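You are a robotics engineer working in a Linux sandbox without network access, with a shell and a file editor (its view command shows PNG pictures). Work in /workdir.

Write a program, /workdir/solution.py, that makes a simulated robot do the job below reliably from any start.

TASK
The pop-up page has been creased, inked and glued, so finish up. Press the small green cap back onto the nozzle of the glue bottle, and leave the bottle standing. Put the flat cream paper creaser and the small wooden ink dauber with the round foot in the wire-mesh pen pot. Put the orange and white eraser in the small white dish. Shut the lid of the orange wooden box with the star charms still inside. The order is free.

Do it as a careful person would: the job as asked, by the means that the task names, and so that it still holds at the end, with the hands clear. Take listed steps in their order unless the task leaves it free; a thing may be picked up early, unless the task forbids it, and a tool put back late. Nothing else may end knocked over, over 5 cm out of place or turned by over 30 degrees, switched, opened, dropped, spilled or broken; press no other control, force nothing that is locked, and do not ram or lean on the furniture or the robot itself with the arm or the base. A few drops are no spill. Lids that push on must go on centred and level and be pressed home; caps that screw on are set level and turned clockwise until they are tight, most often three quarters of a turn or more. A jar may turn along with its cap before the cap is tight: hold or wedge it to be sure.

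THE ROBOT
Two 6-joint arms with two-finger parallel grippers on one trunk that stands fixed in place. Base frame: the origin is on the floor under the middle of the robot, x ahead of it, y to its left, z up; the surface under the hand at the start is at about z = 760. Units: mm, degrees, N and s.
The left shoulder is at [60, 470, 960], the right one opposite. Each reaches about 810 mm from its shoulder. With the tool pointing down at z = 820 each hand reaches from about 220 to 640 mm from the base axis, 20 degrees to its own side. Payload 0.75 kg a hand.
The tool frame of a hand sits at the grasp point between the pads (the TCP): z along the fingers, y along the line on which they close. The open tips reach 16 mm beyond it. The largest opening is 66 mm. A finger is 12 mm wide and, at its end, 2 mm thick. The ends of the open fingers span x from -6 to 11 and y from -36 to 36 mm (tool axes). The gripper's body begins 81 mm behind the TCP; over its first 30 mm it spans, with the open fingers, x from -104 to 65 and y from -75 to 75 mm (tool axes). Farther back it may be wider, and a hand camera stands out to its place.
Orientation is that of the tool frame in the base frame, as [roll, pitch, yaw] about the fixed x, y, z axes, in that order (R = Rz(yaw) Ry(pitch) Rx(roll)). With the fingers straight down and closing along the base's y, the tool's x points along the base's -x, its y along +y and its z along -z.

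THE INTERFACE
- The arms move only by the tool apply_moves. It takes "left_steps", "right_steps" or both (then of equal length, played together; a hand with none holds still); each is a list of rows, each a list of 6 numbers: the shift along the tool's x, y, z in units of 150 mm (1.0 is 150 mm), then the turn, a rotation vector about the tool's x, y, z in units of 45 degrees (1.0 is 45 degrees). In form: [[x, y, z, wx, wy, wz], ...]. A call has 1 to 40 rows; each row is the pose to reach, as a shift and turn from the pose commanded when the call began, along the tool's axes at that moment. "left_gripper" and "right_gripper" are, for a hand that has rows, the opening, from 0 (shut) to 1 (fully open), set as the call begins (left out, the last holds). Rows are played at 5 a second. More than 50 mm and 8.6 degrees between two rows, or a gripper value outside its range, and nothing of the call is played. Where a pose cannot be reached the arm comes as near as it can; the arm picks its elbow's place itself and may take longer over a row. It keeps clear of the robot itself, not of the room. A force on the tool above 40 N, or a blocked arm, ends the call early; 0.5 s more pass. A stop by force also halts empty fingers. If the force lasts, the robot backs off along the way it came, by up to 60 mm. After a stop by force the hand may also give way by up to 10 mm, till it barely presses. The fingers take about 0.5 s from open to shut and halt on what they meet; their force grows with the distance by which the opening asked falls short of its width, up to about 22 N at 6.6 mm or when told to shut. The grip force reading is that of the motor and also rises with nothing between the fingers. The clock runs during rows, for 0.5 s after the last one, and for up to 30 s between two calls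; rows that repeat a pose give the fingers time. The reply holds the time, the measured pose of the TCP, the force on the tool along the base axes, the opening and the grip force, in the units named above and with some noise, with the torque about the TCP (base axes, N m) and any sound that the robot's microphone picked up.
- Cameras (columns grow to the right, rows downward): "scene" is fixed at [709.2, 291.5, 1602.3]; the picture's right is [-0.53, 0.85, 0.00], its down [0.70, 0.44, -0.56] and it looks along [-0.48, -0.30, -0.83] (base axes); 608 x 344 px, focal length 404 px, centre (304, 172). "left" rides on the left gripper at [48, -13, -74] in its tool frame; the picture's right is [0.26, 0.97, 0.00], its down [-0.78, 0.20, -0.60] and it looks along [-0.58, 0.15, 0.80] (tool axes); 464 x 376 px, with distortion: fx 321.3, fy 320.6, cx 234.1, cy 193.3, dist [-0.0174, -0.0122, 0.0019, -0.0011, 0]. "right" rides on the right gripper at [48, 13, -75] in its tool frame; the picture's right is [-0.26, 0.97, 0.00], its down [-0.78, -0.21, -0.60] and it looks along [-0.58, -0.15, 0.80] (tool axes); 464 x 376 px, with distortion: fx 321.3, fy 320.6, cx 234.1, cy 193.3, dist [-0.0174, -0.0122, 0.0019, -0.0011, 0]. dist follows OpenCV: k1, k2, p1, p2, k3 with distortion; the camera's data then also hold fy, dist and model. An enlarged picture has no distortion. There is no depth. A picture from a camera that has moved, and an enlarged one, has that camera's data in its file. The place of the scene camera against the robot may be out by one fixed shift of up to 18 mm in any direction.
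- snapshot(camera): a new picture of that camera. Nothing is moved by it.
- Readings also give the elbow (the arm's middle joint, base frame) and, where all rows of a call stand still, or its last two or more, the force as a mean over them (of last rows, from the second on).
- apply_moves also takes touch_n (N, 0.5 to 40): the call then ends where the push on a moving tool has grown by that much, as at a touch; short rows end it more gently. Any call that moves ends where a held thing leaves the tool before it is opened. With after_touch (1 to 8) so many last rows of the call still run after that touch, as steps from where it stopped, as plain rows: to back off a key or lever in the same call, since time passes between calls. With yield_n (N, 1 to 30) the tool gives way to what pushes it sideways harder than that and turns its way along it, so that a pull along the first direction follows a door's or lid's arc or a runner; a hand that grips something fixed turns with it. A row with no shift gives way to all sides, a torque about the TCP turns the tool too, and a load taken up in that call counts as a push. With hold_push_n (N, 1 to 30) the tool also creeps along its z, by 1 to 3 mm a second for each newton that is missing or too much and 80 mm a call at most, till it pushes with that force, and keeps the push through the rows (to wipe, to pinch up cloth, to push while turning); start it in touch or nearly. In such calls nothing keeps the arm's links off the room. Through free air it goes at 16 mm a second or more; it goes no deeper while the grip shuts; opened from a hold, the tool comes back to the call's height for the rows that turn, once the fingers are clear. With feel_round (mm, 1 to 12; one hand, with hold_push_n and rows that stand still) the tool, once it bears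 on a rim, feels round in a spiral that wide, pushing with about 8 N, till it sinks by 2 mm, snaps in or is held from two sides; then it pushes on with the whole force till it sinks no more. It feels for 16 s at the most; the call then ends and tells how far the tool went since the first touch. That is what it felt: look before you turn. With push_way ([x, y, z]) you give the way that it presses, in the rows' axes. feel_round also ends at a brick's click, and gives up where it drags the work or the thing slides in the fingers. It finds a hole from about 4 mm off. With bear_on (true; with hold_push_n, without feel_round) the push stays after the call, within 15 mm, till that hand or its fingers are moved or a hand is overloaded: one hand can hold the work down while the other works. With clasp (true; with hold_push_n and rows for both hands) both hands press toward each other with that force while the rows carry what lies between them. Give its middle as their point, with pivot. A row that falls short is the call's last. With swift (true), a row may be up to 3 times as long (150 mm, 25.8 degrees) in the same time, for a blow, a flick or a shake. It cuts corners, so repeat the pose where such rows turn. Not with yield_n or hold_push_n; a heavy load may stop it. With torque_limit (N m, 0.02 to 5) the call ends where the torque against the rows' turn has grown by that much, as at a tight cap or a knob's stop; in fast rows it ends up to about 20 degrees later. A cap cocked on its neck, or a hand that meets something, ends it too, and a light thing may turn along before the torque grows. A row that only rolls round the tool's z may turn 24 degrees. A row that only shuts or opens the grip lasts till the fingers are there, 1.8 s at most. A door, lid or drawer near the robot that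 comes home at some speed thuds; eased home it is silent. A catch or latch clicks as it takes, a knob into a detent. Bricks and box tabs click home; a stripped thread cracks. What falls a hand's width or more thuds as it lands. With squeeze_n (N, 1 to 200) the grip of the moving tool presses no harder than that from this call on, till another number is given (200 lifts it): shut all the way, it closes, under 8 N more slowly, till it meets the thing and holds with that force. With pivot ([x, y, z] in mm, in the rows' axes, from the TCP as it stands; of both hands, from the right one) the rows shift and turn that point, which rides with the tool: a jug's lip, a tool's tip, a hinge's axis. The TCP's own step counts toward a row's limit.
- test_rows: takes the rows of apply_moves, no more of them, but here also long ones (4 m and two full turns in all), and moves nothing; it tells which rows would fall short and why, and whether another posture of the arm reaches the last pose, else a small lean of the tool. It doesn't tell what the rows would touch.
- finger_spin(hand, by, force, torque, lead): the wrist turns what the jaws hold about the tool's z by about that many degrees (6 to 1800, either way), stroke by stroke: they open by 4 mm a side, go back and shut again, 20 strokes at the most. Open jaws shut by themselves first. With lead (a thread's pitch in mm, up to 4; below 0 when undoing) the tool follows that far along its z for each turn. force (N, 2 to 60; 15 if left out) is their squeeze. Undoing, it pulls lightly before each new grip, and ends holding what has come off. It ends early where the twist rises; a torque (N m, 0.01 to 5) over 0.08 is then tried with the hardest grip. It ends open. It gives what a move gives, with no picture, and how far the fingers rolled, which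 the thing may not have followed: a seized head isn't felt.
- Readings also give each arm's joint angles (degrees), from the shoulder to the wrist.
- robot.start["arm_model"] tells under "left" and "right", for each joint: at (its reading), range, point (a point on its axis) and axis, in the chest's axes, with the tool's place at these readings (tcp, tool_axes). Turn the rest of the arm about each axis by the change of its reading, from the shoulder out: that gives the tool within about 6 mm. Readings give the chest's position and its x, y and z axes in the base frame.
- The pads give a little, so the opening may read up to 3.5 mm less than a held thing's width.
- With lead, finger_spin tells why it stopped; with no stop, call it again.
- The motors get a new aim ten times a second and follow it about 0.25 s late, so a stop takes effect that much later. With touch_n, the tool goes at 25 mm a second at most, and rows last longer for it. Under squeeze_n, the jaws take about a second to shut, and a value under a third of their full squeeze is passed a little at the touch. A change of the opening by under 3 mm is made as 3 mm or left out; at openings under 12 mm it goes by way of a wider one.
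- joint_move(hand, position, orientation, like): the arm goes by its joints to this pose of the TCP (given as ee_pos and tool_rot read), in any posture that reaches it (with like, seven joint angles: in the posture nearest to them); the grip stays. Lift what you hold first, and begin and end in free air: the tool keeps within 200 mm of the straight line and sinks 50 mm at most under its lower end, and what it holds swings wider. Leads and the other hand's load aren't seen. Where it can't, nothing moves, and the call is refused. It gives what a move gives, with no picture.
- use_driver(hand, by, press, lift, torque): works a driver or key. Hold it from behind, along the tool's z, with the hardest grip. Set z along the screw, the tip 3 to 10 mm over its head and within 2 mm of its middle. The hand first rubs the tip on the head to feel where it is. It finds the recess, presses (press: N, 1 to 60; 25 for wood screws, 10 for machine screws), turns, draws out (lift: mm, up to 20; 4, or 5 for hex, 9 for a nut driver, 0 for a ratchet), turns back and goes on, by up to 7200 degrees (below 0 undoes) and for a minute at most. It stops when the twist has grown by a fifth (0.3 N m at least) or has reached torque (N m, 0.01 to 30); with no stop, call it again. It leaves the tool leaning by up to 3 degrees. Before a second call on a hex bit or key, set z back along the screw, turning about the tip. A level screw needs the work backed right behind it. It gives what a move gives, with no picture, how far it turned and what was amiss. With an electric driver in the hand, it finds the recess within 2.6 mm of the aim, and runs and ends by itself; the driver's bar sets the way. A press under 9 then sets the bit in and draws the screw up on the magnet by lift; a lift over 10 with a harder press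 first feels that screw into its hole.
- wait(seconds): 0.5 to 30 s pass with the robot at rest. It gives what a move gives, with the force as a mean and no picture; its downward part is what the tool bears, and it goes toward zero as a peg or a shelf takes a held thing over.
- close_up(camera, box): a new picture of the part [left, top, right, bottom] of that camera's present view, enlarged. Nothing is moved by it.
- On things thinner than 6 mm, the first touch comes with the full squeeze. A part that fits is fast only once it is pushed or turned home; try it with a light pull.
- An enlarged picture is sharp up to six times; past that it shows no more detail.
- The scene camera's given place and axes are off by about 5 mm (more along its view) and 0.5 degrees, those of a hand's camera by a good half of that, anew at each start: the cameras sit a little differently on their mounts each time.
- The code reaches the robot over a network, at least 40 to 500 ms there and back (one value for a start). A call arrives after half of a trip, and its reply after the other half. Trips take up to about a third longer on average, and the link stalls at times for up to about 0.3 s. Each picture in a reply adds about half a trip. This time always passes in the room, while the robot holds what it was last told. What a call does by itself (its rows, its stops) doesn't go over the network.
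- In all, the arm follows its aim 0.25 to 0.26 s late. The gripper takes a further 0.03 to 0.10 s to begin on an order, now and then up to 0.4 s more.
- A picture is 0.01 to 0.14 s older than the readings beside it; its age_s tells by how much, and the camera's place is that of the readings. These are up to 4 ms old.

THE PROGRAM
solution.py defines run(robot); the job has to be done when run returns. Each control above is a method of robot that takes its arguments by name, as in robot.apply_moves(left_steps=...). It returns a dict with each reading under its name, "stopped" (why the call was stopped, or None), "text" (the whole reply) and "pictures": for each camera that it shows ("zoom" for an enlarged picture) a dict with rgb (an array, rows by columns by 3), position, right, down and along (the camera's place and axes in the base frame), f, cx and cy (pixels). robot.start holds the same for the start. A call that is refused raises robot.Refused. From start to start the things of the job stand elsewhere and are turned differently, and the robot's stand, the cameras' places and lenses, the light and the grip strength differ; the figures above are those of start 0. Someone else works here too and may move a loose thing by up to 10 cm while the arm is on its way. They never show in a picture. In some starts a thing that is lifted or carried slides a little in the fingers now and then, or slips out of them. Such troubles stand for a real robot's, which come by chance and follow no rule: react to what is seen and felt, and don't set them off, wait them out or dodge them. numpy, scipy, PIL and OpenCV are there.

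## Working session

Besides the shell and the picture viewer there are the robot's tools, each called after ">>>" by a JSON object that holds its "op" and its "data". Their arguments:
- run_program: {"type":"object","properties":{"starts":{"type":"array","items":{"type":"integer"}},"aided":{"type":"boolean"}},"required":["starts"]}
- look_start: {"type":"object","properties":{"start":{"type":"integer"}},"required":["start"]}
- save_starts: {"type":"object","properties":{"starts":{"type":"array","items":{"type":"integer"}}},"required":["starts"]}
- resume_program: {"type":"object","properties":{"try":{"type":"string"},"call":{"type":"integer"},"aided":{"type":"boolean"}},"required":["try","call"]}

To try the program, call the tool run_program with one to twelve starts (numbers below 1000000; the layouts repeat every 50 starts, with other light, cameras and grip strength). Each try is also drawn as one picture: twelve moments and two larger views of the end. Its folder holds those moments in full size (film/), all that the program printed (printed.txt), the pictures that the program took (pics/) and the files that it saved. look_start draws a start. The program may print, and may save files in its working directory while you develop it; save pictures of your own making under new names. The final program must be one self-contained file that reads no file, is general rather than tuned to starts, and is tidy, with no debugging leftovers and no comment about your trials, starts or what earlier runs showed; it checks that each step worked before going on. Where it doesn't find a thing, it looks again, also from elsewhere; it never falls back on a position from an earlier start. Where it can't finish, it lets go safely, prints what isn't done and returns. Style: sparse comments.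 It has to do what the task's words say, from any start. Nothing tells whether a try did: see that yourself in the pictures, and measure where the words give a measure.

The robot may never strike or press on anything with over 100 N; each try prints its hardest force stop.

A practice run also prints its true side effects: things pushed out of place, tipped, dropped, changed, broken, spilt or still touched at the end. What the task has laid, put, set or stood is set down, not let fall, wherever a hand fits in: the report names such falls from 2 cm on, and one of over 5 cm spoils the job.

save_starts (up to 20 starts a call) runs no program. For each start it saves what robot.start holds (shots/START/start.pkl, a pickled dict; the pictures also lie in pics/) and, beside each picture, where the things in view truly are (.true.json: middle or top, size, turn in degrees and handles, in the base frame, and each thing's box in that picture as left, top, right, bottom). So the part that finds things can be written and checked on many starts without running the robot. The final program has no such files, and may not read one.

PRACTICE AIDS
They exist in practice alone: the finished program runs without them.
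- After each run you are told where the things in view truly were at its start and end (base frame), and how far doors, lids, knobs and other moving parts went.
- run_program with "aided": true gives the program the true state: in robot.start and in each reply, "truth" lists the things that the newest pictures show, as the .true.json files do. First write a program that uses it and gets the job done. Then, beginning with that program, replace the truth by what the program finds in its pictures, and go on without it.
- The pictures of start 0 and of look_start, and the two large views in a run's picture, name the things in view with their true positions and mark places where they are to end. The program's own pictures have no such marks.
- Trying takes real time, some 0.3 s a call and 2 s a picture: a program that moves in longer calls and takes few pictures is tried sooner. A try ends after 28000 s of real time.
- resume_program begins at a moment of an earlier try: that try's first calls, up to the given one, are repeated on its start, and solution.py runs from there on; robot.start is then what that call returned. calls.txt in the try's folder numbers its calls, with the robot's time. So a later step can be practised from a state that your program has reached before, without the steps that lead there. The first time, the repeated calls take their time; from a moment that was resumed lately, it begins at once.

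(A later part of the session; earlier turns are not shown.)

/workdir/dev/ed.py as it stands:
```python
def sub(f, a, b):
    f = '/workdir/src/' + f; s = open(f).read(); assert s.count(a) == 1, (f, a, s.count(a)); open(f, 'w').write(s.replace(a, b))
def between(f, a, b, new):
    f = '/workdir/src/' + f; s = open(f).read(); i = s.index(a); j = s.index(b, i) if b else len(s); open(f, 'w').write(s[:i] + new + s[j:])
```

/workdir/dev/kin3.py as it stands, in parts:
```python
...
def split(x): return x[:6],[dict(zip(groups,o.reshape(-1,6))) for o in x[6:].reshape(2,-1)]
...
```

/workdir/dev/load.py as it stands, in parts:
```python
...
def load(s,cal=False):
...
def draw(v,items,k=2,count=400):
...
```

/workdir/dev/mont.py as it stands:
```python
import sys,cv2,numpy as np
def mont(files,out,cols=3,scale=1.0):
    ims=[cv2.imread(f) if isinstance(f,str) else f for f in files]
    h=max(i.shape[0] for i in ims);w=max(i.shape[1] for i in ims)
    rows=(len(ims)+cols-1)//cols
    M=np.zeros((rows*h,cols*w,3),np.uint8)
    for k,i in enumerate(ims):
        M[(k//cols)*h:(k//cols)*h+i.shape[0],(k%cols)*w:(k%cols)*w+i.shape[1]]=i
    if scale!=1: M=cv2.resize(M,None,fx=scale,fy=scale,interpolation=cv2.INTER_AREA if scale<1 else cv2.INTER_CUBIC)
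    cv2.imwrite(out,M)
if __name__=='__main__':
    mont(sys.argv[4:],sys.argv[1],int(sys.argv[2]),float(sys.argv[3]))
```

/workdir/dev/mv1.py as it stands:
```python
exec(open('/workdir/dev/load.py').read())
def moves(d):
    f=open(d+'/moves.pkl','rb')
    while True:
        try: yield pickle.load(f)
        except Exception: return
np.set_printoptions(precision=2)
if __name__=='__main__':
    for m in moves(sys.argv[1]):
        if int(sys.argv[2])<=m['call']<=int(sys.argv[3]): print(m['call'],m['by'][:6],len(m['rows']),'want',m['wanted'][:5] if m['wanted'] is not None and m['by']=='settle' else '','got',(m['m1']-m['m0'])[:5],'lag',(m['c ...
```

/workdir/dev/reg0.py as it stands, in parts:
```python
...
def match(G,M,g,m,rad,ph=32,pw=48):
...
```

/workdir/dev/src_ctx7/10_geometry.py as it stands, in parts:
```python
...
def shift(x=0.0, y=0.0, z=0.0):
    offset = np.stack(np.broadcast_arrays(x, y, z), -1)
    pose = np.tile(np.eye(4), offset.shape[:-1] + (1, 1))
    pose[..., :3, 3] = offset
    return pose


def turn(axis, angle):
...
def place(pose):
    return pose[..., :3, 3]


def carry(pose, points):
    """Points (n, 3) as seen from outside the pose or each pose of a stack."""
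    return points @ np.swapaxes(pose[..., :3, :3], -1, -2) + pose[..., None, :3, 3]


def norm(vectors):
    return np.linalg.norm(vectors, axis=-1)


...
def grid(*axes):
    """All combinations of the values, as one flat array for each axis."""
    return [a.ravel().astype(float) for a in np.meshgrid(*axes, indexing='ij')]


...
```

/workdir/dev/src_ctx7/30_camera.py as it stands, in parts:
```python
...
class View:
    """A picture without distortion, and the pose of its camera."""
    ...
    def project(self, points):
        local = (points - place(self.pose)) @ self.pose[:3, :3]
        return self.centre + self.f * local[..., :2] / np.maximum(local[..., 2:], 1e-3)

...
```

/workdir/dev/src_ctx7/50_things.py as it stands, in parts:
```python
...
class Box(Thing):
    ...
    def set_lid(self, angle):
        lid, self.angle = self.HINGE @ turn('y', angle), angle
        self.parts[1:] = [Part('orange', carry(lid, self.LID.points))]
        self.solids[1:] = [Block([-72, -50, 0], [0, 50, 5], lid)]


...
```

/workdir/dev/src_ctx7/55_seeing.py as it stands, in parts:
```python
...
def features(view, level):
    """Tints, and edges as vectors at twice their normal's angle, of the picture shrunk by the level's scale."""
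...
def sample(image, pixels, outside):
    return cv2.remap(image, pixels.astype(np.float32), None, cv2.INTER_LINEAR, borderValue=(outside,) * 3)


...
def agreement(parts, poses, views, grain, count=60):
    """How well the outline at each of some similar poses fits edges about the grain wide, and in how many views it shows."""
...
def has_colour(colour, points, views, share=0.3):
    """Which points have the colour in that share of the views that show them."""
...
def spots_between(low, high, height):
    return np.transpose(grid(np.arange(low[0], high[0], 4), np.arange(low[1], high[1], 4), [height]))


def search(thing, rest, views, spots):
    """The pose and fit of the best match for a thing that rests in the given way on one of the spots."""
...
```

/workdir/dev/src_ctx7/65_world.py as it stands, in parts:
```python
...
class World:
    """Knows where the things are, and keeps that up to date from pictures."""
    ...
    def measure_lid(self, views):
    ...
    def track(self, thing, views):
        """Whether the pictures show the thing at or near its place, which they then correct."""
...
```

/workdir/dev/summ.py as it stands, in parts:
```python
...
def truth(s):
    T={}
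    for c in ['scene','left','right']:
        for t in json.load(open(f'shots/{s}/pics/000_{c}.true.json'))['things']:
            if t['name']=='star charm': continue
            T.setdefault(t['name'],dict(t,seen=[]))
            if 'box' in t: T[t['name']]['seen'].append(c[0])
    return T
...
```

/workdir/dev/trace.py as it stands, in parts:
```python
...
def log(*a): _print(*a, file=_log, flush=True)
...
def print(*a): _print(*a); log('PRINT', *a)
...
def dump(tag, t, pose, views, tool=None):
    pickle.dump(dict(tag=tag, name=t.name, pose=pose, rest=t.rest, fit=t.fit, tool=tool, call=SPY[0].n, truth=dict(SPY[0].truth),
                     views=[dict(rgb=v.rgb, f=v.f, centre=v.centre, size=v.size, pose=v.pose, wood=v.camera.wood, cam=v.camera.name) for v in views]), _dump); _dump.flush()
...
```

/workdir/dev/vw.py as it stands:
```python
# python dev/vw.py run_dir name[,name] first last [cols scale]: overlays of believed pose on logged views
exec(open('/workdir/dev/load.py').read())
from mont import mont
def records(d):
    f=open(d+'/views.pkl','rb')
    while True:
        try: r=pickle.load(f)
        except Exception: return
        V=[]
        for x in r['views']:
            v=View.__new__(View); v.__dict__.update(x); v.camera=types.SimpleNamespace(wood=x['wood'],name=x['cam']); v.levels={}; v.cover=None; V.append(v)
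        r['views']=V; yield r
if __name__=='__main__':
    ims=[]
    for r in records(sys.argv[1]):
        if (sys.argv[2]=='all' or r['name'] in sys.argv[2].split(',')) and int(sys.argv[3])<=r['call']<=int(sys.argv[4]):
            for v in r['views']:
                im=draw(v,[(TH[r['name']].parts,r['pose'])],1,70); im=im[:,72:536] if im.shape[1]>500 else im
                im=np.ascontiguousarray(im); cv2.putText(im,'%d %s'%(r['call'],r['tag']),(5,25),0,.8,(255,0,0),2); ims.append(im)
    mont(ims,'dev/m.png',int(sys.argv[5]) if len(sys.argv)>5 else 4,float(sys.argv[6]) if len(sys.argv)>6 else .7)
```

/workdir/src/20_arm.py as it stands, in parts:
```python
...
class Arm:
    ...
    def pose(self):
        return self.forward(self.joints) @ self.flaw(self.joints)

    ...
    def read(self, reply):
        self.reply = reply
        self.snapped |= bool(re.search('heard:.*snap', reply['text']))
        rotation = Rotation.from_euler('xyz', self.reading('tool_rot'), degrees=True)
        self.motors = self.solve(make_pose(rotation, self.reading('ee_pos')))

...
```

```bash
cd /workdir; export OMP_NUM_THREADS=1 OPENBLAS_NUM_THREADS=1; cat > dev/lid1.py <<'EOF'
exec(open('/workdir/dev/vw.py').read().split("if __name__")[0])
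np.set_printoptions(precision=2,suppress=True,sign=' ',floatmode='fixed')
face=np.transpose(grid([-60, -45, -30], np.arange(-40, 41, 10), [2]))
A=np.arange(0,114,2)
def curves(pose,views):
    out=[]
    for a in A:
        lid=pose@Box.HINGE@turn('y',a); c=has_colour('orange',carry(lid,face),views,0.6).mean()
        x,y=grid(*[np.arange(-4,5)]*2)
        f=agreement([Box.LID],shift(x,y)@lid,views,1.5)[0]
        out.append((c,f[40],f.max(),(f-0.01*np.hypot(x,y)).max()))
    return np.array(out)
R=[]
for d in sys.argv[1:]:
    n=0; last=None
    for r in records(d):
        if r['name']!='box': continue
        now=r['truth']['trinket box lid']['now']
        if r['tag']=='track' and now>100: last=r; continue
        if r['tag']=='lid' and n<2:
            n+=1
            for q in ([last] if n==1 and last else [])+[r]:
                C=curves(q['pose'],q['views']); t=q['truth']['trinket box lid']['now']; ok=np.abs(A-t)<=8
                print('%-13s %4.0f'%(d[5:],t),*['%3d %.2f/%.2f |'%(A[(C[:,0]*C[:,k]).argmax()],(C[:,0]*C[:,k])[ok].max(),(C[:,0]*C[:,k])[~ok].max()) for k in(1,2,3)],'col %.2f'%C[0,0]) if t<100 or C[:,0][0]>.3 or not ok[(C[:,0]*C[:,3]).argmax()] else None
EOF
python dev/lid1.py runs/022* runs/023* runs/025* runs/026* runs/027*
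```

```text
022_start14    110 110 0.25/0.11 | 110 0.28/0.18 | 110 0.27/0.16 | col 0.48
022_start14     -0   0 0.00/0.00 |   0 0.00/0.00 |   0 0.00/0.00 | col 0.00
022_start15    110 110 0.49/0.16 | 110 0.49/0.31 | 110 0.49/0.27 | col 1.00
022_start15     -0   0 0.43/0.25 |   0 0.47/0.30 |   0 0.46/0.29 | col 0.96
022_start16    110 110 0.45/0.18 | 110 0.50/0.27 | 110 0.49/0.24 | col 0.89
022_start16     -0   0 0.39/0.24 |   0 0.40/0.26 |   0 0.40/0.25 | col 0.85
022_start17    110 110 0.50/0.17 | 110 0.50/0.27 | 110 0.50/0.24 | col 0.85
022_start17     -0   0 0.38/0.25 |   0 0.38/0.28 |   0 0.38/0.27 | col 0.70
022_start18    110 110 0.44/0.16 | 108 0.44/0.19 | 110 0.44/0.17 | col 0.85
022_start18     -0   0 0.44/0.28 |   0 0.44/0.32 |   0 0.44/0.31 | col 0.85
022_start19    110 110 0.54/0.29 | 108 0.59/0.41 | 108 0.57/0.37 | col 0.96
022_start19     -0   0 0.56/0.51 |   0 0.61/0.51 |   0 0.60/0.51 | col 0.93
022_start20    110 110 0.48/0.09 | 110 0.48/0.11 | 110 0.48/0.09 | col 0.67
022_start20     -0   0 0.23/0.13 |   0 0.26/0.19 |   0 0.25/0.18 | col 0.56
022_start21    110 108 0.58/0.23 | 112 0.59/0.35 | 108 0.58/0.32 | col 0.85
022_start21     -0   2 0.13/0.09 |   0 0.33/0.26 |   0 0.32/0.24 | col 0.70
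023_start21    110 108 0.59/0.27 | 108 0.60/0.31 | 108 0.59/0.27 | col 0.85
023_start21     -0   0 0.20/0.09 |   0 0.29/0.21 |   0 0.28/0.20 | col 0.63
023_start22    110 110 0.52/0.12 | 110 0.54/0.31 | 110 0.52/0.26 | col 0.93
023_start22     -0   0 0.41/0.24 |   0 0.50/0.33 |   0 0.48/0.32 | col 0.93
023_start23    110 110 0.50/0.21 | 110 0.50/0.40 | 110 0.50/0.36 | col 0.93
023_start23     -0   0 0.49/0.32 |   0 0.49/0.32 |   0 0.49/0.32 | col 0.89
023_start24    110 110 0.48/0.09 | 110 0.48/0.12 | 110 0.48/0.10 | col 0.44
023_start24     -0   0 0.18/0.15 |   0 0.26/0.18 |   0 0.25/0.17 | col 0.48
023_start25    110 110 0.42/0.21 | 110 0.42/0.27 | 110 0.42/0.24 | col 0.89
023_start25     -0   0 0.48/0.34 |   0 0.50/0.34 |   0 0.49/0.34 | col 0.89
023_start26    110 110 0.49/0.18 | 110 0.50/0.25 | 110 0.49/0.22 | col 0.74
023_start26     -0   0 0.39/0.31 |   0 0.39/0.32 |   0 0.39/0.31 | col 0.67
023_start27    110 110 0.53/0.23 | 108 0.58/0.29 | 108 0.56/0.28 | col 0.96
023_start27     -0   0 0.58/0.41 |   0 0.58/0.42 |   0 0.58/0.41 | col 1.00
023_start28    110 110 0.58/0.20 | 110 0.58/0.30 | 110 0.58/0.29 | col 0.78
023_start28     -0   0 0.43/0.26 |   0 0.43/0.28 |   0 0.43/0.27 | col 0.74
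025_start53    110 110 0.36/0.17 | 110 0.38/0.25 | 110 0.37/0.20 | col 0.81
025_start53     -0   0 0.38/0.23 |   0 0.42/0.32 |   0 0.41/0.30 | col 0.89
025_start55    110 110 0.39/0.14 | 110 0.39/0.15 | 110 0.39/0.14 | col 0.52
025_start55     -0   0 0.24/0.14 |   0 0.26/0.22 |   0 0.26/0.20 | col 0.52
025_start56    110 110 0.38/0.09 | 110 0.38/0.11 | 110 0.38/0.09 | col 0.33
025_start56     -0   6 0.13/0.10 |   6 0.18/0.15 |   6 0.17/0.14 | col 0.30
025_start57    110 110 0.38/0.25 | 110 0.38/0.27 | 110 0.38/0.26 | col 0.96
025_start57     -0   0 0.53/0.32 |   0 0.53/0.40 |   0 0.53/0.39 | col 0.96
025_start58    110 110 0.49/0.30 | 112 0.52/0.37 | 108 0.50/0.35 | col 0.74
025_start58     -0   2 0.37/0.23 |   0 0.38/0.29 |   0 0.37/0.27 | col 0.63
025_start59    110 110 0.31/0.15 | 110 0.31/0.22 | 110 0.31/0.17 | col 0.89
025_start59     -0   0 0.49/0.29 |   0 0.49/0.32 |   0 0.49/0.31 | col 1.00
025_start60    110 110 0.43/0.17 | 110 0.44/0.36 | 110 0.43/0.33 | col 0.81
025_start60     -0   0 0.44/0.25 |   0 0.44/0.36 |   0 0.44/0.35 | col 0.89
025_start61    110 110 0.38/0.14 | 110 0.38/0.23 | 110 0.38/0.19 | col 0.78
025_start61     -0   0 0.35/0.18 |   0 0.35/0.24 |   0 0.35/0.22 | col 0.78
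026_start56    110 110 0.38/0.09 | 110 0.38/0.11 | 110 0.38/0.09 | col 0.33
026_start56     -0   0 0.16/0.13 |   6 0.20/0.18 |   6 0.20/0.17 | col 0.33
026_start62    110 110 0.48/0.20 | 108 0.56/0.31 | 108 0.53/0.28 | col 0.74
026_start62     -0   2 0.22/0.19 |   0 0.32/0.22 |   0 0.30/0.20 | col 0.59
026_start63    110 110 0.55/0.19 | 108 0.58/0.25 | 108 0.55/0.23 | col 0.85
026_start63     -0   0 0.50/0.35 |   0 0.51/0.38 |   0 0.50/0.37 | col 0.85
026_start64    110 110 0.44/0.17 | 112 0.47/0.22 | 108 0.45/0.19 | col 0.74
026_start64     -0   0 0.36/0.23 |   0 0.40/0.27 |   0 0.39/0.26 | col 0.81
026_start65    110 110 0.59/0.15 | 110 0.60/0.20 | 110 0.59/0.18 | col 0.48
026_start65     -0   0 0.30/0.23 |   0 0.30/0.25 |   0 0.30/0.24 | col 0.52
026_start66    110 108 0.57/0.39 | 108 0.57/0.42 | 108 0.57/0.40 | col 0.96
026_start66     -0   4 0.38/0.19 |   4 0.60/0.41 |   4 0.57/0.38 | col 0.96
026_start67    110 110 0.52/0.11 | 110 0.53/0.15 | 110 0.52/0.11 | col 0.70
026_start67     -0   0 0.35/0.23 |   0 0.37/0.27 |   0 0.37/0.26 | col 0.74
026_start68     -0   2 0.13/0.08 |   0 0.17/0.11 |   0 0.17/0.10 | col 0.33
027_start113   110 110 0.18/0.07 | 110 0.18/0.12 | 110 0.18/0.10 | col 0.44
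027_start113    -0  16 0.16/0.17 |   2 0.25/0.23 |   2 0.24/0.21 | col 0.44
027_start113    -0  46 0.02/0.10 |  52 0.02/0.20 |  52 0.02/0.17 | col 0.04
027_start69    110 110 0.58/0.28 | 108 0.66/0.36 | 108 0.64/0.34 | col 0.96
027_start69     -0   0 0.27/0.17 |   0 0.30/0.23 |   0 0.29/0.23 | col 0.56
027_start70    110 110 0.30/0.14 | 108 0.32/0.26 | 110 0.30/0.21 | col 0.85
027_start70     -0   0 0.41/0.21 |   0 0.48/0.33 |   0 0.47/0.31 | col 0.89
027_start71    110 108 0.59/0.38 | 108 0.59/0.48 | 108 0.59/0.44 | col 0.96
027_start71     -0   2 0.33/0.16 |   0 0.51/0.39 |   0 0.49/0.37 | col 0.81
027_start72    110 110 0.52/0.16 | 108 0.53/0.18 | 110 0.52/0.16 | col 0.59
027_start72     -0   0 0.19/0.15 |   0 0.19/0.18 |   0 0.19/0.17 | col 0.44
027_start73    110 110 0.48/0.13 | 110 0.48/0.31 | 110 0.48/0.27 | col 0.93
027_start73     -0   0 0.39/0.24 |   0 0.39/0.24 |   0 0.39/0.24 | col 0.81
027_start74    110 110 0.40/0.13 | 110 0.41/0.33 | 110 0.40/0.29 | col 0.89
027_start74     -0   0 0.43/0.27 |   0 0.47/0.31 |   0 0.46/0.30 | col 0.89
027_start77    110 110 0.58/0.14 | 110 0.60/0.23 | 110 0.59/0.22 | col 0.78
027_start77     -0   0 0.43/0.24 |   0 0.43/0.31 |   0 0.43/0.30 | col 0.78
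```

```bash
cd /workdir; export OMP_NUM_THREADS=1 OPENBLAS_NUM_THREADS=1; cat > dev/lid2.py <<'EOF'
exec(open('/workdir/dev/vw.py').read().split("if __name__")[0])
out=[]
for d in sys.argv[1:]:
    n=0; last=None
    for r in records(d):
        if r['name']!='box': continue
        now=r['truth']['trinket box lid']['now']
        if r['tag']=='track' and now>100: last=r; continue
        if r['tag']=='lid' and n<3:
            n+=1
            for q in ([last] if n==1 and last else [])+[r]:
                out.append((d[5:],q['truth']['trinket box lid']['now'],q['pose'],[v.__dict__ for v in q['views']]))
pickle.dump(out,open('dev/lid2.pkl','wb'))
EOF
python dev/lid2.py runs/021* runs/022* runs/023* runs/024* runs/025* runs/026* runs/027*
cat > dev/lid3.py <<'EOF'
exec(open('/workdir/dev/vw.py').read().split("if __name__")[0])
np.set_printoptions(precision=2,suppress=True,sign=' ',floatmode='fixed')
def V(x):
    v=View.__new__(View); v.__dict__.update(x); return v
D=[(d,t,p,[V(x) for x in vs]) for d,t,p,vs in pickle.load(open('dev/lid2.pkl','rb'))]
if __name__=='__main__':
  top=np.transpose(grid(np.arange(-28,29,7),np.arange(-42,43,7),[33])); front=np.transpose(grid(np.arange(-85,-60,5),np.arange(-42,43,7),[0]))
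  S=[]
  for d,t,p,vs in D:
    if t<100 and p[0,0]>0:
        row=[]
        for v in vs:
            f=lambda P:sample(features(v,2)[0],v.project(carry(p,P))[None]/2,-5)[0]
            a,b=f(top),f(front); b=b[(b[:,0]>-3)&(b[:,2]>-.8)]
            row+=[np.percentile(a[:,:2],10,axis=0),np.percentile(b[:,:2],90,axis=0) if len(b) else np.zeros(2)]
        S.append(np.concatenate(row))
        if min(row[0][1],row[2][1])<.12: print(d,*row)
  S=np.array(S); print(len(S)); print(np.percentile(S,[0,5,50,95,100],axis=0))
EOF
python dev/lid3.py
```

```text
021_start11 [ 0.10  0.14] [-0.01 -0.03] [-0.57 -0.13] [ 0.01  0.01]
021_start12 [ 0.18  0.24] [-0.00 -0.01] [-0.09  0.08] [ 0.01  0.01]
021_start6 [-0.06  0.04] [-0.04 -0.02] [-0.49 -0.12] [ 0.02  0.01]
021_start7 [ 0.13  0.09] [ 0.30  0.18] [-0.14 -0.04] [ 0.42  0.60]
021_start9 [ 0.05  0.14] [-0.00 -0.01] [-0.17 -0.14] [ 0.01  0.02]
022_start14 [ 0.03  0.13] [ 0.00 -0.02] [-0.16 -0.06] [-0.12 -0.04]
022_start17 [ 0.09  0.10] [ 0.00 -0.00] [-0.47 -0.07] [ 0.01  0.02]
022_start18 [ 0.09  0.14] [-0.02 -0.03] [-0.50 -0.12] [ 0.01  0.01]
022_start20 [ 0.10  0.08] [-0.01 -0.03] [-0.37 -0.12] [ 0.00  0.01]
022_start21 [ 0.05  0.11] [-0.01 -0.01] [ 0.06  0.31] [-0.01 -0.01]
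023_start21 [ 0.02  0.12] [-0.01 -0.01] [ 0.03  0.29] [-0.02 -0.01]
023_start24 [ 0.12  0.16] [ 0.02 -0.02] [-0.62 -0.11] [ 0.29  0.31]
023_start25 [ 0.13  0.15] [ 0.01 -0.01] [-0.02  0.08] [ 0.02  0.01]
023_start26 [ 0.13  0.12] [ 0.02 -0.01] [-0.59 -0.10] [ 0.02  0.01]
023_start28 [ 0.07  0.11] [-0.00 -0.01] [ 0.13  0.50] [ 0.00  0.01]
024_start1 [ 0.00  0.11] [ 0.23  0.18] [-0.68 -0.13] [ 0.43  0.65]
024_start2 [ 0.14  0.15] [ 0.02 -0.01] [-0.46 -0.13] [ 0.02  0.02]
024_start29 [ 0.04  0.11] [-0.01 -0.03] [-0.30 -0.13] [ 0.02  0.01]
024_start29 [-0.00  0.14] [-0.01 -0.02] [-0.34 -0.13] [ 0.02  0.01]
024_start29 [-0.01  0.11] [-0.04 -0.04] [-0.25 -0.13] [ 0.02  0.01]
024_start3 [ 0.00  0.05] [-0.01 -0.03] [ 0.21  0.55] [ 0.01 -0.00]
024_start4 [-0.04  0.06] [-0.05 -0.03] [-0.13 -0.13] [-0.02  0.00]
024_start5 [-0.00  0.09] [-0.02 -0.03] [-0.23 -0.12] [ 0.01  0.01]
025_start53 [ 0.10  0.09] [-0.01 -0.03] [ 0.20  0.61] [ 0.01  0.01]
025_start55 [ 0.15  0.14] [-0.02 -0.04] [-0.55 -0.13] [ 0.01  0.01]
025_start56 [ 0.14  0.12] [-0.01 -0.04] [-0.62 -0.14] [ 0.01  0.01]
025_start59 [ 0.14  0.15] [-0.02 -0.04] [-0.37 -0.11] [ 0.01  0.01]
025_start60 [ 0.10  0.07] [-0.01 -0.03] [ 0.10  0.20] [-0.02 -0.02]
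026_start56 [ 0.14  0.13] [-0.02 -0.04] [-0.62 -0.14] [ 0.01  0.01]
026_start63 [ 0.11  0.18] [-0.00 -0.01] [-0.58 -0.08] [ 0.01  0.01]
026_start65 [ 0.13  0.13] [ 0.00 -0.01] [-0.57 -0.13] [ 0.01  0.01]
026_start67 [ 0.14  0.19] [ 0.00 -0.00] [-0.53 -0.09] [ 0.01  0.01]
026_start68 [ 0.15  0.18] [-0.02 -0.04] [-0.68 -0.14] [ 0.01  0.01]
027_start113 [ 0.13  0.17] [ 0.00 -0.01] [-0.00  0.01] [-0.02 -0.03]
027_start69 [ 0.04  0.08] [-0.01 -0.02] [ 0.12  0.36] [ 0.00  0.00]
027_start70 [ 0.10  0.10] [-0.01 -0.03] [ 0.20  0.63] [ 0.02  0.01]
027_start72 [-0.00  0.03] [-0.01 -0.02] [-0.19 -0.03] [ 0.02  0.01]
58
[[-0.06  0.03 -0.05 -0.04 -0.68 -0.14 -0.12 -0.04]
 [-0.00  0.06 -0.02 -0.04 -0.62 -0.14 -0.02 -0.02]
 [ 0.10  0.14 -0.00 -0.02  0.02  0.14  0.01  0.01]
 [ 0.15  0.18  0.07  0.03  0.23  0.72  0.30  0.35]
 [ 0.18  0.24  0.30  0.18  0.26  0.84  0.43  0.65]]
```

```bash
cd /workdir; export OMP_NUM_THREADS=1 OPENBLAS_NUM_THREADS=1; cat > dev/lid4.py <<'EOF'
exec(open('/workdir/dev/lid3.py').read().split("\nif __name__")[0])
A=np.arange(0,114,2)
face=np.transpose(grid([-60, -45, -30], np.arange(-40, 41, 10), [2])); edge=np.transpose(grid([-66, -62], np.arange(-40, 41, 10), [3]))
x,y=grid(*[np.arange(-3,4)]*2)
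C=[]
for d,t,p,vs in D:
    c=[]
    for a in A:
        lid=p@Box.HINGE@turn('y',a); f=agreement([Box.LID],shift(x,y)@lid,vs,1.5)[0]
        c.append((has_colour('orange',carry(lid,face),vs,.6).mean(),has_colour('orange',carry(lid,edge),vs,.6).mean(),f[24],f.max()))
    C.append(c)
C=np.array(C); T=np.array([t for _,t,_,_ in D])>50; N=np.array([d for d,*_ in D])
pickle.dump((C,T,N),open('dev/lid4.pkl','wb'))
for name,S in dict(face0=C[...,0]*C[...,2],faceS=C[...,0]*C[...,3],edge0=C[...,1]*C[...,2],edgeS=C[...,1]*C[...,3]).items():
    for lo in (10,20,30,60):
        o=S[:,A>=lo].max(1); s=S[:,A<=8].max(1); s2=C[:,A<=8,3].max(1)
        print(name,lo,'shut: other',np.sort(o[~T])[-3:],'o-s',np.sort((o-s)[~T])[-3:],'o-s2',np.sort((o-s2)[~T])[-3:],'| open: other',np.sort(o[T])[:3],'o-s',np.sort((o-s)[T])[:3],'o-s2',np.sort((o-s2)[T])[:3])
EOF
python dev/lid4.py
```

```text
face0 10 shut: other [ 0.37  0.41  0.51] o-s [ 0.03  0.08  0.23] o-s2 [-0.19 -0.17 -0.15] | open: other [ 0.14  0.18  0.25] o-s [-0.13  0.13  0.15] o-s2 [-0.25 -0.07 -0.04]
face0 20 shut: other [ 0.24  0.27  0.34] o-s [ 0.03  0.08  0.23] o-s2 [-0.30 -0.26 -0.25] | open: other [ 0.14  0.18  0.25] o-s [-0.14  0.13  0.15] o-s2 [-0.25 -0.07 -0.04]
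face0 30 shut: other [ 0.15  0.17  0.24] o-s [ 0.03  0.08  0.23] o-s2 [-0.31 -0.26 -0.25] | open: other [ 0.14  0.18  0.25] o-s [-0.14  0.13  0.15] o-s2 [-0.25 -0.07 -0.04]
face0 60 shut: other [ 0.08  0.08  0.08] o-s [ 0.00  0.01  0.03] o-s2 [-0.34 -0.32 -0.26] | open: other [ 0.09  0.18  0.25] o-s [-0.19  0.13  0.15] o-s2 [-0.30 -0.07 -0.04]
faceS 10 shut: other [ 0.42  0.44  0.51] o-s [ 0.06  0.17  0.24] o-s2 [-0.15 -0.14 -0.14] | open: other [ 0.18  0.23  0.28] o-s [-0.12  0.09  0.09] o-s2 [-0.16 -0.04 -0.04]
faceS 20 shut: other [ 0.37  0.37  0.44] o-s [ 0.06  0.17  0.24] o-s2 [-0.20 -0.19 -0.15] | open: other [ 0.16  0.18  0.28] o-s [-0.18  0.09  0.09] o-s2 [-0.22 -0.04 -0.04]
faceS 30 shut: other [ 0.30  0.33  0.34] o-s [ 0.06  0.17  0.24] o-s2 [-0.23 -0.22 -0.15] | open: other [ 0.16  0.18  0.28] o-s [-0.19  0.09  0.09] o-s2 [-0.23 -0.04 -0.04]
faceS 60 shut: other [ 0.15  0.16  0.18] o-s [ 0.04  0.05  0.06] o-s2 [-0.32 -0.30 -0.26] | open: other [ 0.09  0.18  0.28] o-s [-0.25  0.09  0.09] o-s2 [-0.29 -0.04 -0.04]
edge0 10 shut: other [ 0.41  0.44  0.53] o-s [ 0.00  0.06  0.07] o-s2 [-0.19 -0.15 -0.13] | open: other [ 0.15  0.18  0.33] o-s [-0.16  0.12  0.14] o-s2 [-0.24 -0.04 -0.01]
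edge0 20 shut: other [ 0.26  0.27  0.33] o-s [ 0.00  0.06  0.07] o-s2 [-0.30 -0.27 -0.27] | open: other [ 0.15  0.18  0.33] o-s [-0.16  0.12  0.14] o-s2 [-0.24 -0.04 -0.01]
edge0 30 shut: other [ 0.16  0.17  0.21] o-s [ 0.00  0.06  0.07] o-s2 [-0.32 -0.27 -0.27] | open: other [ 0.15  0.18  0.33] o-s [-0.16  0.12  0.14] o-s2 [-0.24 -0.04 -0.01]
edge0 60 shut: other [ 0.07  0.07  0.10] o-s [ 0.00  0.00  0.00] o-s2 [-0.34 -0.32 -0.27] | open: other [ 0.10  0.18  0.33] o-s [-0.21  0.12  0.14] o-s2 [-0.29 -0.04 -0.01]
edgeS 10 shut: other [ 0.45  0.50  0.53] o-s [ 0.01  0.01  0.15] o-s2 [-0.14 -0.13 -0.12] | open: other [ 0.19  0.24  0.34] o-s [-0.15  0.06  0.07] o-s2 [-0.15 -0.03  0.04]
edgeS 20 shut: other [ 0.33  0.38  0.42] o-s [ 0.00  0.01  0.15] o-s2 [-0.22 -0.20 -0.18] | open: other [ 0.18  0.19  0.34] o-s [-0.20  0.06  0.07] o-s2 [-0.20 -0.03  0.04]
edgeS 30 shut: other [ 0.29  0.33  0.34] o-s [ 0.00  0.01  0.15] o-s2 [-0.26 -0.24 -0.18] | open: other [ 0.17  0.19  0.34] o-s [-0.21  0.06  0.07] o-s2 [-0.21 -0.03  0.04]
edgeS 60 shut: other [ 0.13  0.14  0.19] o-s [ 0.00  0.00  0.01] o-s2 [-0.32 -0.32 -0.26] | open: other [ 0.11  0.19  0.34] o-s [-0.28  0.06  0.07] o-s2 [-0.28 -0.03  0.04]
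```

```bash
cd /workdir; export OMP_NUM_THREADS=1 OPENBLAS_NUM_THREADS=1; python - <<'EOF'
import pickle,numpy as np
np.set_printoptions(precision=2,suppress=True,linewidth=200)
C,T,N=pickle.load(open('dev/lid4.pkl','rb')); A=np.arange(0,114,2)
for k,kn in((0,'face'),(1,'edge')):
  for c in (0,.3,.6,1,2,100):
    S=(C[...,k]+c)/(1+c)*C[...,3]; o=S[:,A>8].max(1); s=S[:,A<=8].max(1); r=np.log(o/np.maximum(s,1e-3)+1e-6)
    i=np.argsort(r[~T])[-4:]; j=np.argsort(r[T])[:3]
    print(kn,c,'shut',r[~T][i],N[~T][i][-3:],'open',r[T][j],N[T][j])
EOF
```

```text
face 0 shut [1.46 1.77 2.21 2.56] ['024_start29' '027_start113' '027_start113'] open [-0.42  0.22  0.33] ['021_start10' '027_start71' '025_start57']
face 0.3 shut [-0.02  0.11  0.65  0.82] ['024_start29' '027_start113' '027_start113'] open [-0.44  0.21  0.29] ['021_start10' '027_start71' '025_start58']
face 0.6 shut [-0.15 -0.07  0.24  0.41] ['024_start29' '027_start113' '027_start113'] open [-0.45  0.2   0.24] ['021_start10' '027_start71' '025_start58']
face 1 shut [-0.17 -0.09 -0.    0.17] ['024_start29' '027_start113' '027_start113'] open [-0.46  0.2   0.21] ['021_start10' '027_start71' '025_start58']
face 2 shut [-0.19 -0.19 -0.09 -0.04] ['021_start12' '024_start29' '027_start113'] open [-0.47  0.16  0.19] ['021_start10' '025_start58' '027_start71']
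face 100 shut [-0.21 -0.2  -0.19 -0.09] ['022_start19' '027_start113' '024_start29'] open [-0.49  0.08  0.18] ['021_start10' '025_start58' '027_start71']
edge 0 shut [-0.04  0.06  2.15  2.62] ['027_start72' '027_start113' '024_start29'] open [-0.5   0.14  0.18] ['021_start10' '025_start58' '027_start71']
edge 0.3 shut [-0.09 -0.09 -0.06  0.65] ['022_start21' '027_start72' '027_start113'] open [-0.5   0.12  0.18] ['021_start10' '025_start58' '027_start71']
edge 0.6 shut [-0.13 -0.12 -0.09  0.29] ['022_start21' '024_start29' '027_start113'] open [-0.5   0.12  0.18] ['021_start10' '025_start58' '027_start71']
edge 1 shut [-0.18 -0.14 -0.09  0.08] ['022_start21' '024_start29' '027_start113'] open [-0.5   0.11  0.18] ['021_start10' '025_start58' '027_start71']
edge 2 shut [-0.21 -0.17 -0.13 -0.09] ['022_start21' '027_start113' '024_start29'] open [-0.5   0.1   0.18] ['021_start10' '025_start58' '027_start71']
edge 100 shut [-0.21 -0.21 -0.19 -0.09] ['022_start19' '027_start113' '024_start29'] open [-0.5   0.08  0.18] ['021_start10' '025_start58' '027_start71']
```

```bash
cd /workdir; export OMP_NUM_THREADS=1 OPENBLAS_NUM_THREADS=1; grep -n "box\|^lid\|PRINT" runs/021_start10/trace.txt | cut -c1-200 | head; python - <<'EOF'
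import sys; sys.argv=['x']
exec(open('/workdir/dev/lid3.py').read().split("\nif __name__")[0])
ims=[]
for d,t,p,vs in D:
    if (d in('021_start10','027_start71') and t>50) or (d=='024_start29' and len(ims)<6):
        print(d,t)
        for v in vs:
            im=draw(v,[([Box.LID],p@Box.HINGE@turn('y',t))],1,70); im=im[:,72:536] if im.shape[1]>500 else im
            ims.append(np.ascontiguousarray(im))
mont(ims[:8],'dev/m.png',4,.6)
EOF
```

```text
13:lid 110 {'name': 'trinket box lid', 'centre': [480.0, -230.0, 821.0], 'handles': [[493.0, -218.0, 857.0]], 'moves': 'turns', 'axis': [0.0, 1.0, 0.0], 'pivot': [465.0, -230.0, 788.0], 'now': 110.0, 
14:identify box True [ 444.  -233.2  806.9] y-1 t0 0.54 110 true [430.0, -230.0, 774.0] y-90.0 t0 @79
17:   track box True [0.3 0.5 0. ] fit 0.36/0.54 call 85 [ 444.3 -232.6  806.9] y-1 t0 true [430.0, -230.0, 774.0] y-90.0 t0 @85
19:   track box True [ 0.2 -0.4  0. ] fit 0.37/0.54 call 89 [ 444.5 -233.1  806.9] y-1 t0 true [430.0, -230.0, 774.0] y-90.0 t0 @89
24:lid 2 {'name': 'trinket box lid', 'centre': [429.0, -230.0, 791.0], 'handles': [[391.0, -218.0, 791.0]], 'moves': 'turns', 'axis': [0.0, 1.0, 0.0], 'pivot': [465.0, -230.0, 788.0], 'now': -0.0, 'sh
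62:PRINT Trying again: the cap missed the nozzle.
70:PRINT Trying again: the cap missed the nozzle.
78:PRINT Trying again: the cap missed the nozzle.
86:PRINT Trying again: the cap missed the nozzle.
94:PRINT Trying again: the cap missed the nozzle.
021_start10 110.0
024_start29 110.0
024_start29 -0.0
027_start71 110.0
```

View /workdir/dev/m.png

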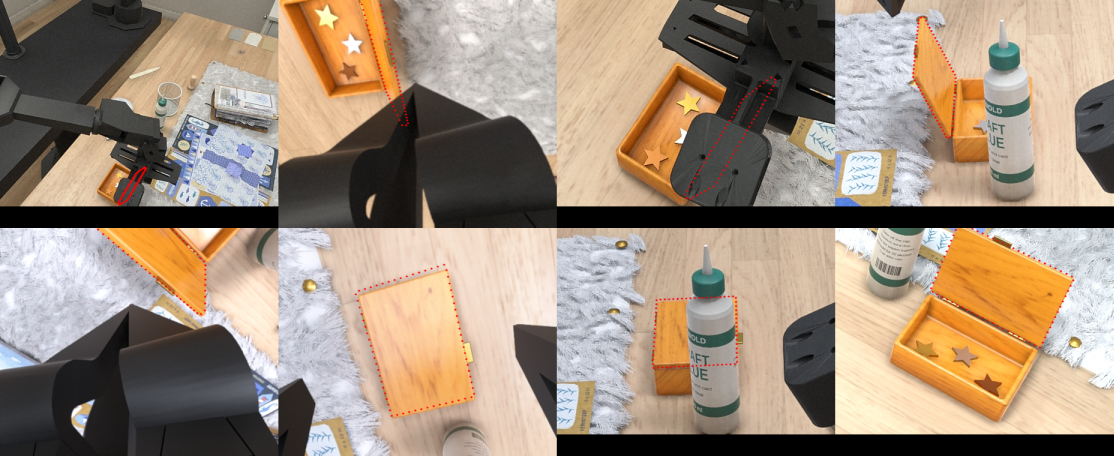

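```bash
cd /workdir; export OMP_NUM_THREADS=1 OPENBLAS_NUM_THREADS=1; python - <<'EOF'
exec(open('dev/ed.py').read())
between('65_world.py',"    def measure_lid(self, views):","    def track(self",'''    def measure_lid(self, views):
        """Its own weight mostly keeps the lid shut or wide open, so these angles are favoured."""
        box, face = self.things['box'], np.transpose(grid([-60, -45, -30], np.arange(-40, 41, 10), [2]))
        shifts = shift(*grid(*[np.arange(-3, 4)] * 2))

        def fit(angle):
            lid = box.pose @ Box.HINGE @ turn('y', angle)
            colour = has_colour('orange', carry(lid, face), views, 0.6).mean()
            return agreement([Box.LID], shifts @ lid, views, 1.5)[0].max() * (1 + colour) * np.interp(angle, [0, 6, 90, 100], [1.25, 1, 1, 1.8])

        box.set_lid(max(range(0, 114, 2), key=fit))

''')
EOF
cat > dev/lid5.py <<'EOF'
exec(open('/workdir/dev/lid3.py').read().split("\nif __name__")[0])
from collections import Counter
W=World.__new__(World); W.things=TH; c=Counter()
for d,t,p,vs in D:
    TH['box'].pose=p; W.measure_lid(vs); c[(round(t),TH['box'].angle)]+=1
    if abs(TH['box'].angle-t)>8: print(d,t,TH['box'].angle)
print(c)
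for s in range(12):
    L,arms,scene,hand,low,tips=load(s,True); T=truth(s) if False else None
    b=TH['box']; b.set_lid(110); p,f=search(b,b.rest,scene+hand,spots_between((380,-330),(530,-130),760.)); b.pose=p
    t0=time.time(); W.measure_lid(scene+hand); print(s,place(p),b.angle,'%.1fs'%(time.time()-t0))
EOF
python dev/lid5.py
```

```text
021_start10 110.0 0
Counter({(0, 0): 60, (110, 110): 38, (110, 108): 15, (110, 112): 2, (110, 0): 1})
0 [ 435.54 -184.73  760.00] 108 0.8s
1 [ 426.64 -178.25  760.00] 108 0.8s
2 [ 486.10 -180.40  760.00] 110 0.9s
3 [ 431.75 -224.48  760.00] 108 0.8s
4 [ 438.04 -230.06  760.00] 110 0.9s
5 [ 431.20 -223.97  760.00] 110 0.8s
6 [ 487.45 -231.42  760.00] 108 0.8s
7 [ 479.59 -229.23  760.00] 108 0.8s
8 [ 433.15 -278.51  760.00] 110 0.7s
9 [ 430.65 -229.34  760.00] 110 0.9s
10 [ 427.15 -232.89  760.00] 108 0.9s
11 [ 483.55 -232.10  760.00] 108 0.8s
```

```bash
cd /workdir; export OMP_NUM_THREADS=1 OPENBLAS_NUM_THREADS=1; python dev/cap1.py runs/027* | cut -c1-170; grep -h "press \[" runs/027*/trace.txt | grep -v "z 79" | cut -c1-200;  grep -h "MOVED\|RELOC" runs/027*/trace.txt | grep -v "cap\|bone folder.*t[5-9][0-9]" | cut -c1-170
```

```text
027_start113 r ok   p0 [   0.2    0.4  181.8] at [-0.1 -0.0] p1 [  0.3  -0.3 159.8] ec [ 0.4 -1.0] eb [ 1.0 -1.6] sum [-0.7  0.7] tilt 1 hand 44
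027_start69  r ok   p0 [   0.5    0.1  182.0] at [ 0.2 -0.3] p1 [  0.1  -0.3 159.4] ec [-1.8  0.9] eb [-2.1  1.5] sum [ 0.5 -0.9] tilt 0 hand 47
027_start70  r ok   p0 [   0.4    0.3  183.1] at [ 0.0 -0.1] p1 [ -1.6  -0.8 156.4] ec [ 0.9  0.3] eb [ 1.2  0.6] sum [-0.3 -0.3] tilt 1 hand 28
027_start71  r ok   p0 [   0.3    0.3  181.5] at [-0.2  0.0] p1 [ -0.8  -0.5 158.2] ec [-0.8 -1.2] eb [-0.5 -1.1] sum [-0.4 -0.0] tilt 0 hand 9
027_start72  r ok   p0 [   0.5    0.3  184.7] at [ 0.1 -0.2] p1 [ -0.4  -0.9 157.7] ec [-0.1  0.0] eb [-0.5  0.2] sum [ 0.5 -0.4] tilt 1 hand 1
027_start73  r ok   p0 [ -0.1   0.6 182.5] at [-0.5  0.2] p1 [ -0.8   0.3 158.5] ec [ 0.0 -0.4] eb [ 1.0  0.9] sum [-1.5 -1.0] tilt 0 hand 8
027_start74  l ok   p0 [  0.0  -0.3 185.2] at [-0.3  0.1] p1 [ -0.2   1.2 157.6] ec [-1.6  1.5] eb [-1.8  0.9] sum [-0.1  0.7] tilt 1 hand 27
027_start77  r ok   p0 [   0.5    0.6  186.5] at [ 0.0  0.2] p1 [ -0.2  -0.6 159.1] ec [ 1.5 -0.2] eb [ 1.5 -0.1] sum [ 0.0  0.0] tilt 1 hand 4
   press [1.2, -0.5, 0.7] F10 [-1.3, 1.8, 0.3] F18 [-1.9, -1.1, -0.1] F16 [-3.3, -1.3, -0.8] F15! snapped True z 910.9
   press [0.4, 0.4, 0.4] F7 [1.2, 0.5, 0.3] F16 [0.4, -1.0, 0.5] F14 [-0.6, -3.2, -0.6] F16! snapped True z 911.4
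   press [-0.6, -0.4, 1.3] F8 [0.3, 2.2, 1.2] F19 [-1.2, -0.3, 0.4] F14! snapped True z 912.3
   press [-0.9, -0.3, 0.9] F7 [2.9, 0.7, 0.7] F23 [0.4, -0.8, 0.7] F19 [-0.8, -1.4, 0.5] F14 [-1.0, -1.0, -0.3] F15! snapped True z 911.7
   press [-0.1, -0.3, 0.5] F10 [0.6, 0.7, -0.7] F22! snapped True z 911.4
   press [-0.4, 0.6, 0.9] F9 [0.6, 0.7, -0.7] F20! snapped True z 911.5
   press [0.0, 0.7, 0.7] F4 [0.5, 0.1, -0.4] F20! snapped True z 911.7
   press [0.4, -0.4, 0.3] F10 [1.0, -0.3, 0.2] F20 [-1.0, -1.7, 0.1] F13 [0.2, -1.0, 0.1] F16 [0.2, -1.0, 0.1] F16 [-0.5, -1.0, 0.1] F17 snapped True z 911.2
   MOVED ink dauber [456.0, 132.0, 799.0] @254 [475.0, 128.0, 800.0] t7 @255
   MOVED ink dauber [495.0, 92.0, 799.0] @264 [512.0, 87.0, 800.0] t6 @265
   MOVED ink dauber [377.0, 94.0, 799.0] @260 [366.0, 83.0, 799.0] t1 @261
   MOVED ink dauber [460.0, 78.0, 799.0] @257 [475.0, 74.0, 800.0] t6 @258
   MOVED bone folder [300.0, 237.0, 763.0] @240 [296.0, 236.0, 763.0] t0 @241
   MOVED ink dauber [454.0, 77.0, 799.0] @256 [461.0, 68.0, 799.0] t0 @257
   MOVED ink dauber [442.0, 179.0, 799.0] @259 [438.0, 167.0, 799.0] t0 @260
   MOVED ink dauber [455.0, 7.0, 799.0] @274 [464.0, 2.0, 800.0] t6 @275
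```

```bash
cd /workdir; python - <<'EOF'
import glob,re,numpy as np
for f in sorted(glob.glob('runs/02[1-7]*/trace.txt')):
    L=open(f).read().split('\n')
    for i,l in enumerate(L):
        m=re.match(r'\s+MOVED (.*?) (\[.*?\]) @(\d+) (\[.*?\]) t(\d+) @(\d+)',l)
        if m:
            a,b=np.array(eval(m[2])),np.array(eval(m[4]))
            if abs(a[2]-b[2])<2 and np.linalg.norm(a-b)>12 and not (m[1]=='ink dauber' and a[2]>797) and not (m[1]=='bone folder' and a[2]>770):
                j=max([k for k in range(i) if L[k].startswith(('plan','#','   approach','   track','calibr'))] or [0])
                p=max([k for k in range(i) if L[k].startswith('plan')] or [0])
                print(f[5:-10],m[1],round(np.linalg.norm(a-b)),m[3],m[6],'| during',L[p][5:22] if p else '-','| after:',L[j].strip()[:38], re.findall(r'call \d+',L[j]))
EOF
```

```text
022_start14 bone folder 64 226 227 | during creaser LeaningIn | after: track creaser True [ 0.  -0.2  0. ] fi ['call 226']
022_start14 bone folder 27 227 228 | during creaser LeaningIn | after: track creaser True [ 0.  -0.2  0. ] fi ['call 226']
022_start15 bone folder 31 264 265 | during creaser LeaningIn | after: track creaser True [-0.5 -0.9  0. ] fi ['call 264']
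022_start15 bone folder 24 265 266 | during creaser LeaningIn | after: track creaser True [-0.5 -0.9  0. ] fi ['call 264']
022_start17 eraser 69 105 106 | during eraser InDish 4.0 | after: track eraser True [0.2 0.7 0. ] fit 0. ['call 105']
022_start17 eraser 29 106 107 | during eraser InDish 4.0 | after: track eraser True [0.2 0.7 0. ] fit 0. ['call 105']
022_start19 eraser 52 104 105 | during eraser InDish 4.4 | after: track eraser True [ 0.4 -0.2  0. ] fit ['call 104']
023_start26 pen pot 58 188 189 | during dauber StandingIn | after: track dauber True [-0.2  0.2  0. ] fit ['call 188']
024_start1 bone folder 50 376 377 | during dauber Aside 6.0  | after: track dauber True [0.5 0.9 0. ] fit 0. ['call 376']
024_start1 bone folder 41 377 378 | during dauber Aside 6.0  | after: approach [-39.3 -37.4  -0.2   0. ] cos []
024_start3 ink dauber 15 369 370 | during dauber StandingIn | after: approach [-110.7  -46.9   -0.3    0.9] []
024_start3 ink dauber 18 429 430 | during dauber Aside 6.3  | after: approach [-87.7 -39.4   0.2   0.5] cos []
024_start3 ink dauber 60 485 486 | during dauber Aside 6.3  | after: approach [-179.3  -37.     0.1    0.9] []
024_start3 ink dauber 24 486 487 | during dauber Aside 6.3  | after: approach [-179.3  -37.     0.1    0.9] []
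024_start5 bone folder 15 324 325 | during dauber StandingIn | after: #324 picked t586 left tip [ 315.5  156 []
025_start56 eraser 60 103 104 | during eraser InDish 4.2 | after: track eraser True [-0.2  0.5  0. ] fit ['call 103']
025_start56 eraser 23 104 105 | during eraser InDish 4.2 | after: track eraser True [-0.2  0.5  0. ] fit ['call 103']
026_start65 bone folder 71 222 223 | during creaser LeaningIn | after: approach [67.3 23.9 -0.   0.6] cost 0. []
026_start66 bone folder 61 236 237 | during creaser LeaningIn | after: track creaser True [-0.4  0.4  0. ] fi ['call 236']
026_start66 bone folder 13 237 238 | during creaser LeaningIn | after: track creaser True [-0.4  0.4  0. ] fi ['call 236']
026_start66 bone folder 22 238 239 | during creaser LeaningIn | after: track creaser True [-0.4  0.4  0. ] fi ['call 236']
026_start68 eraser 71 104 105 | during eraser InDish 10. | after: track eraser True [0.1 1.6 0. ] fit 0. ['call 104']
```

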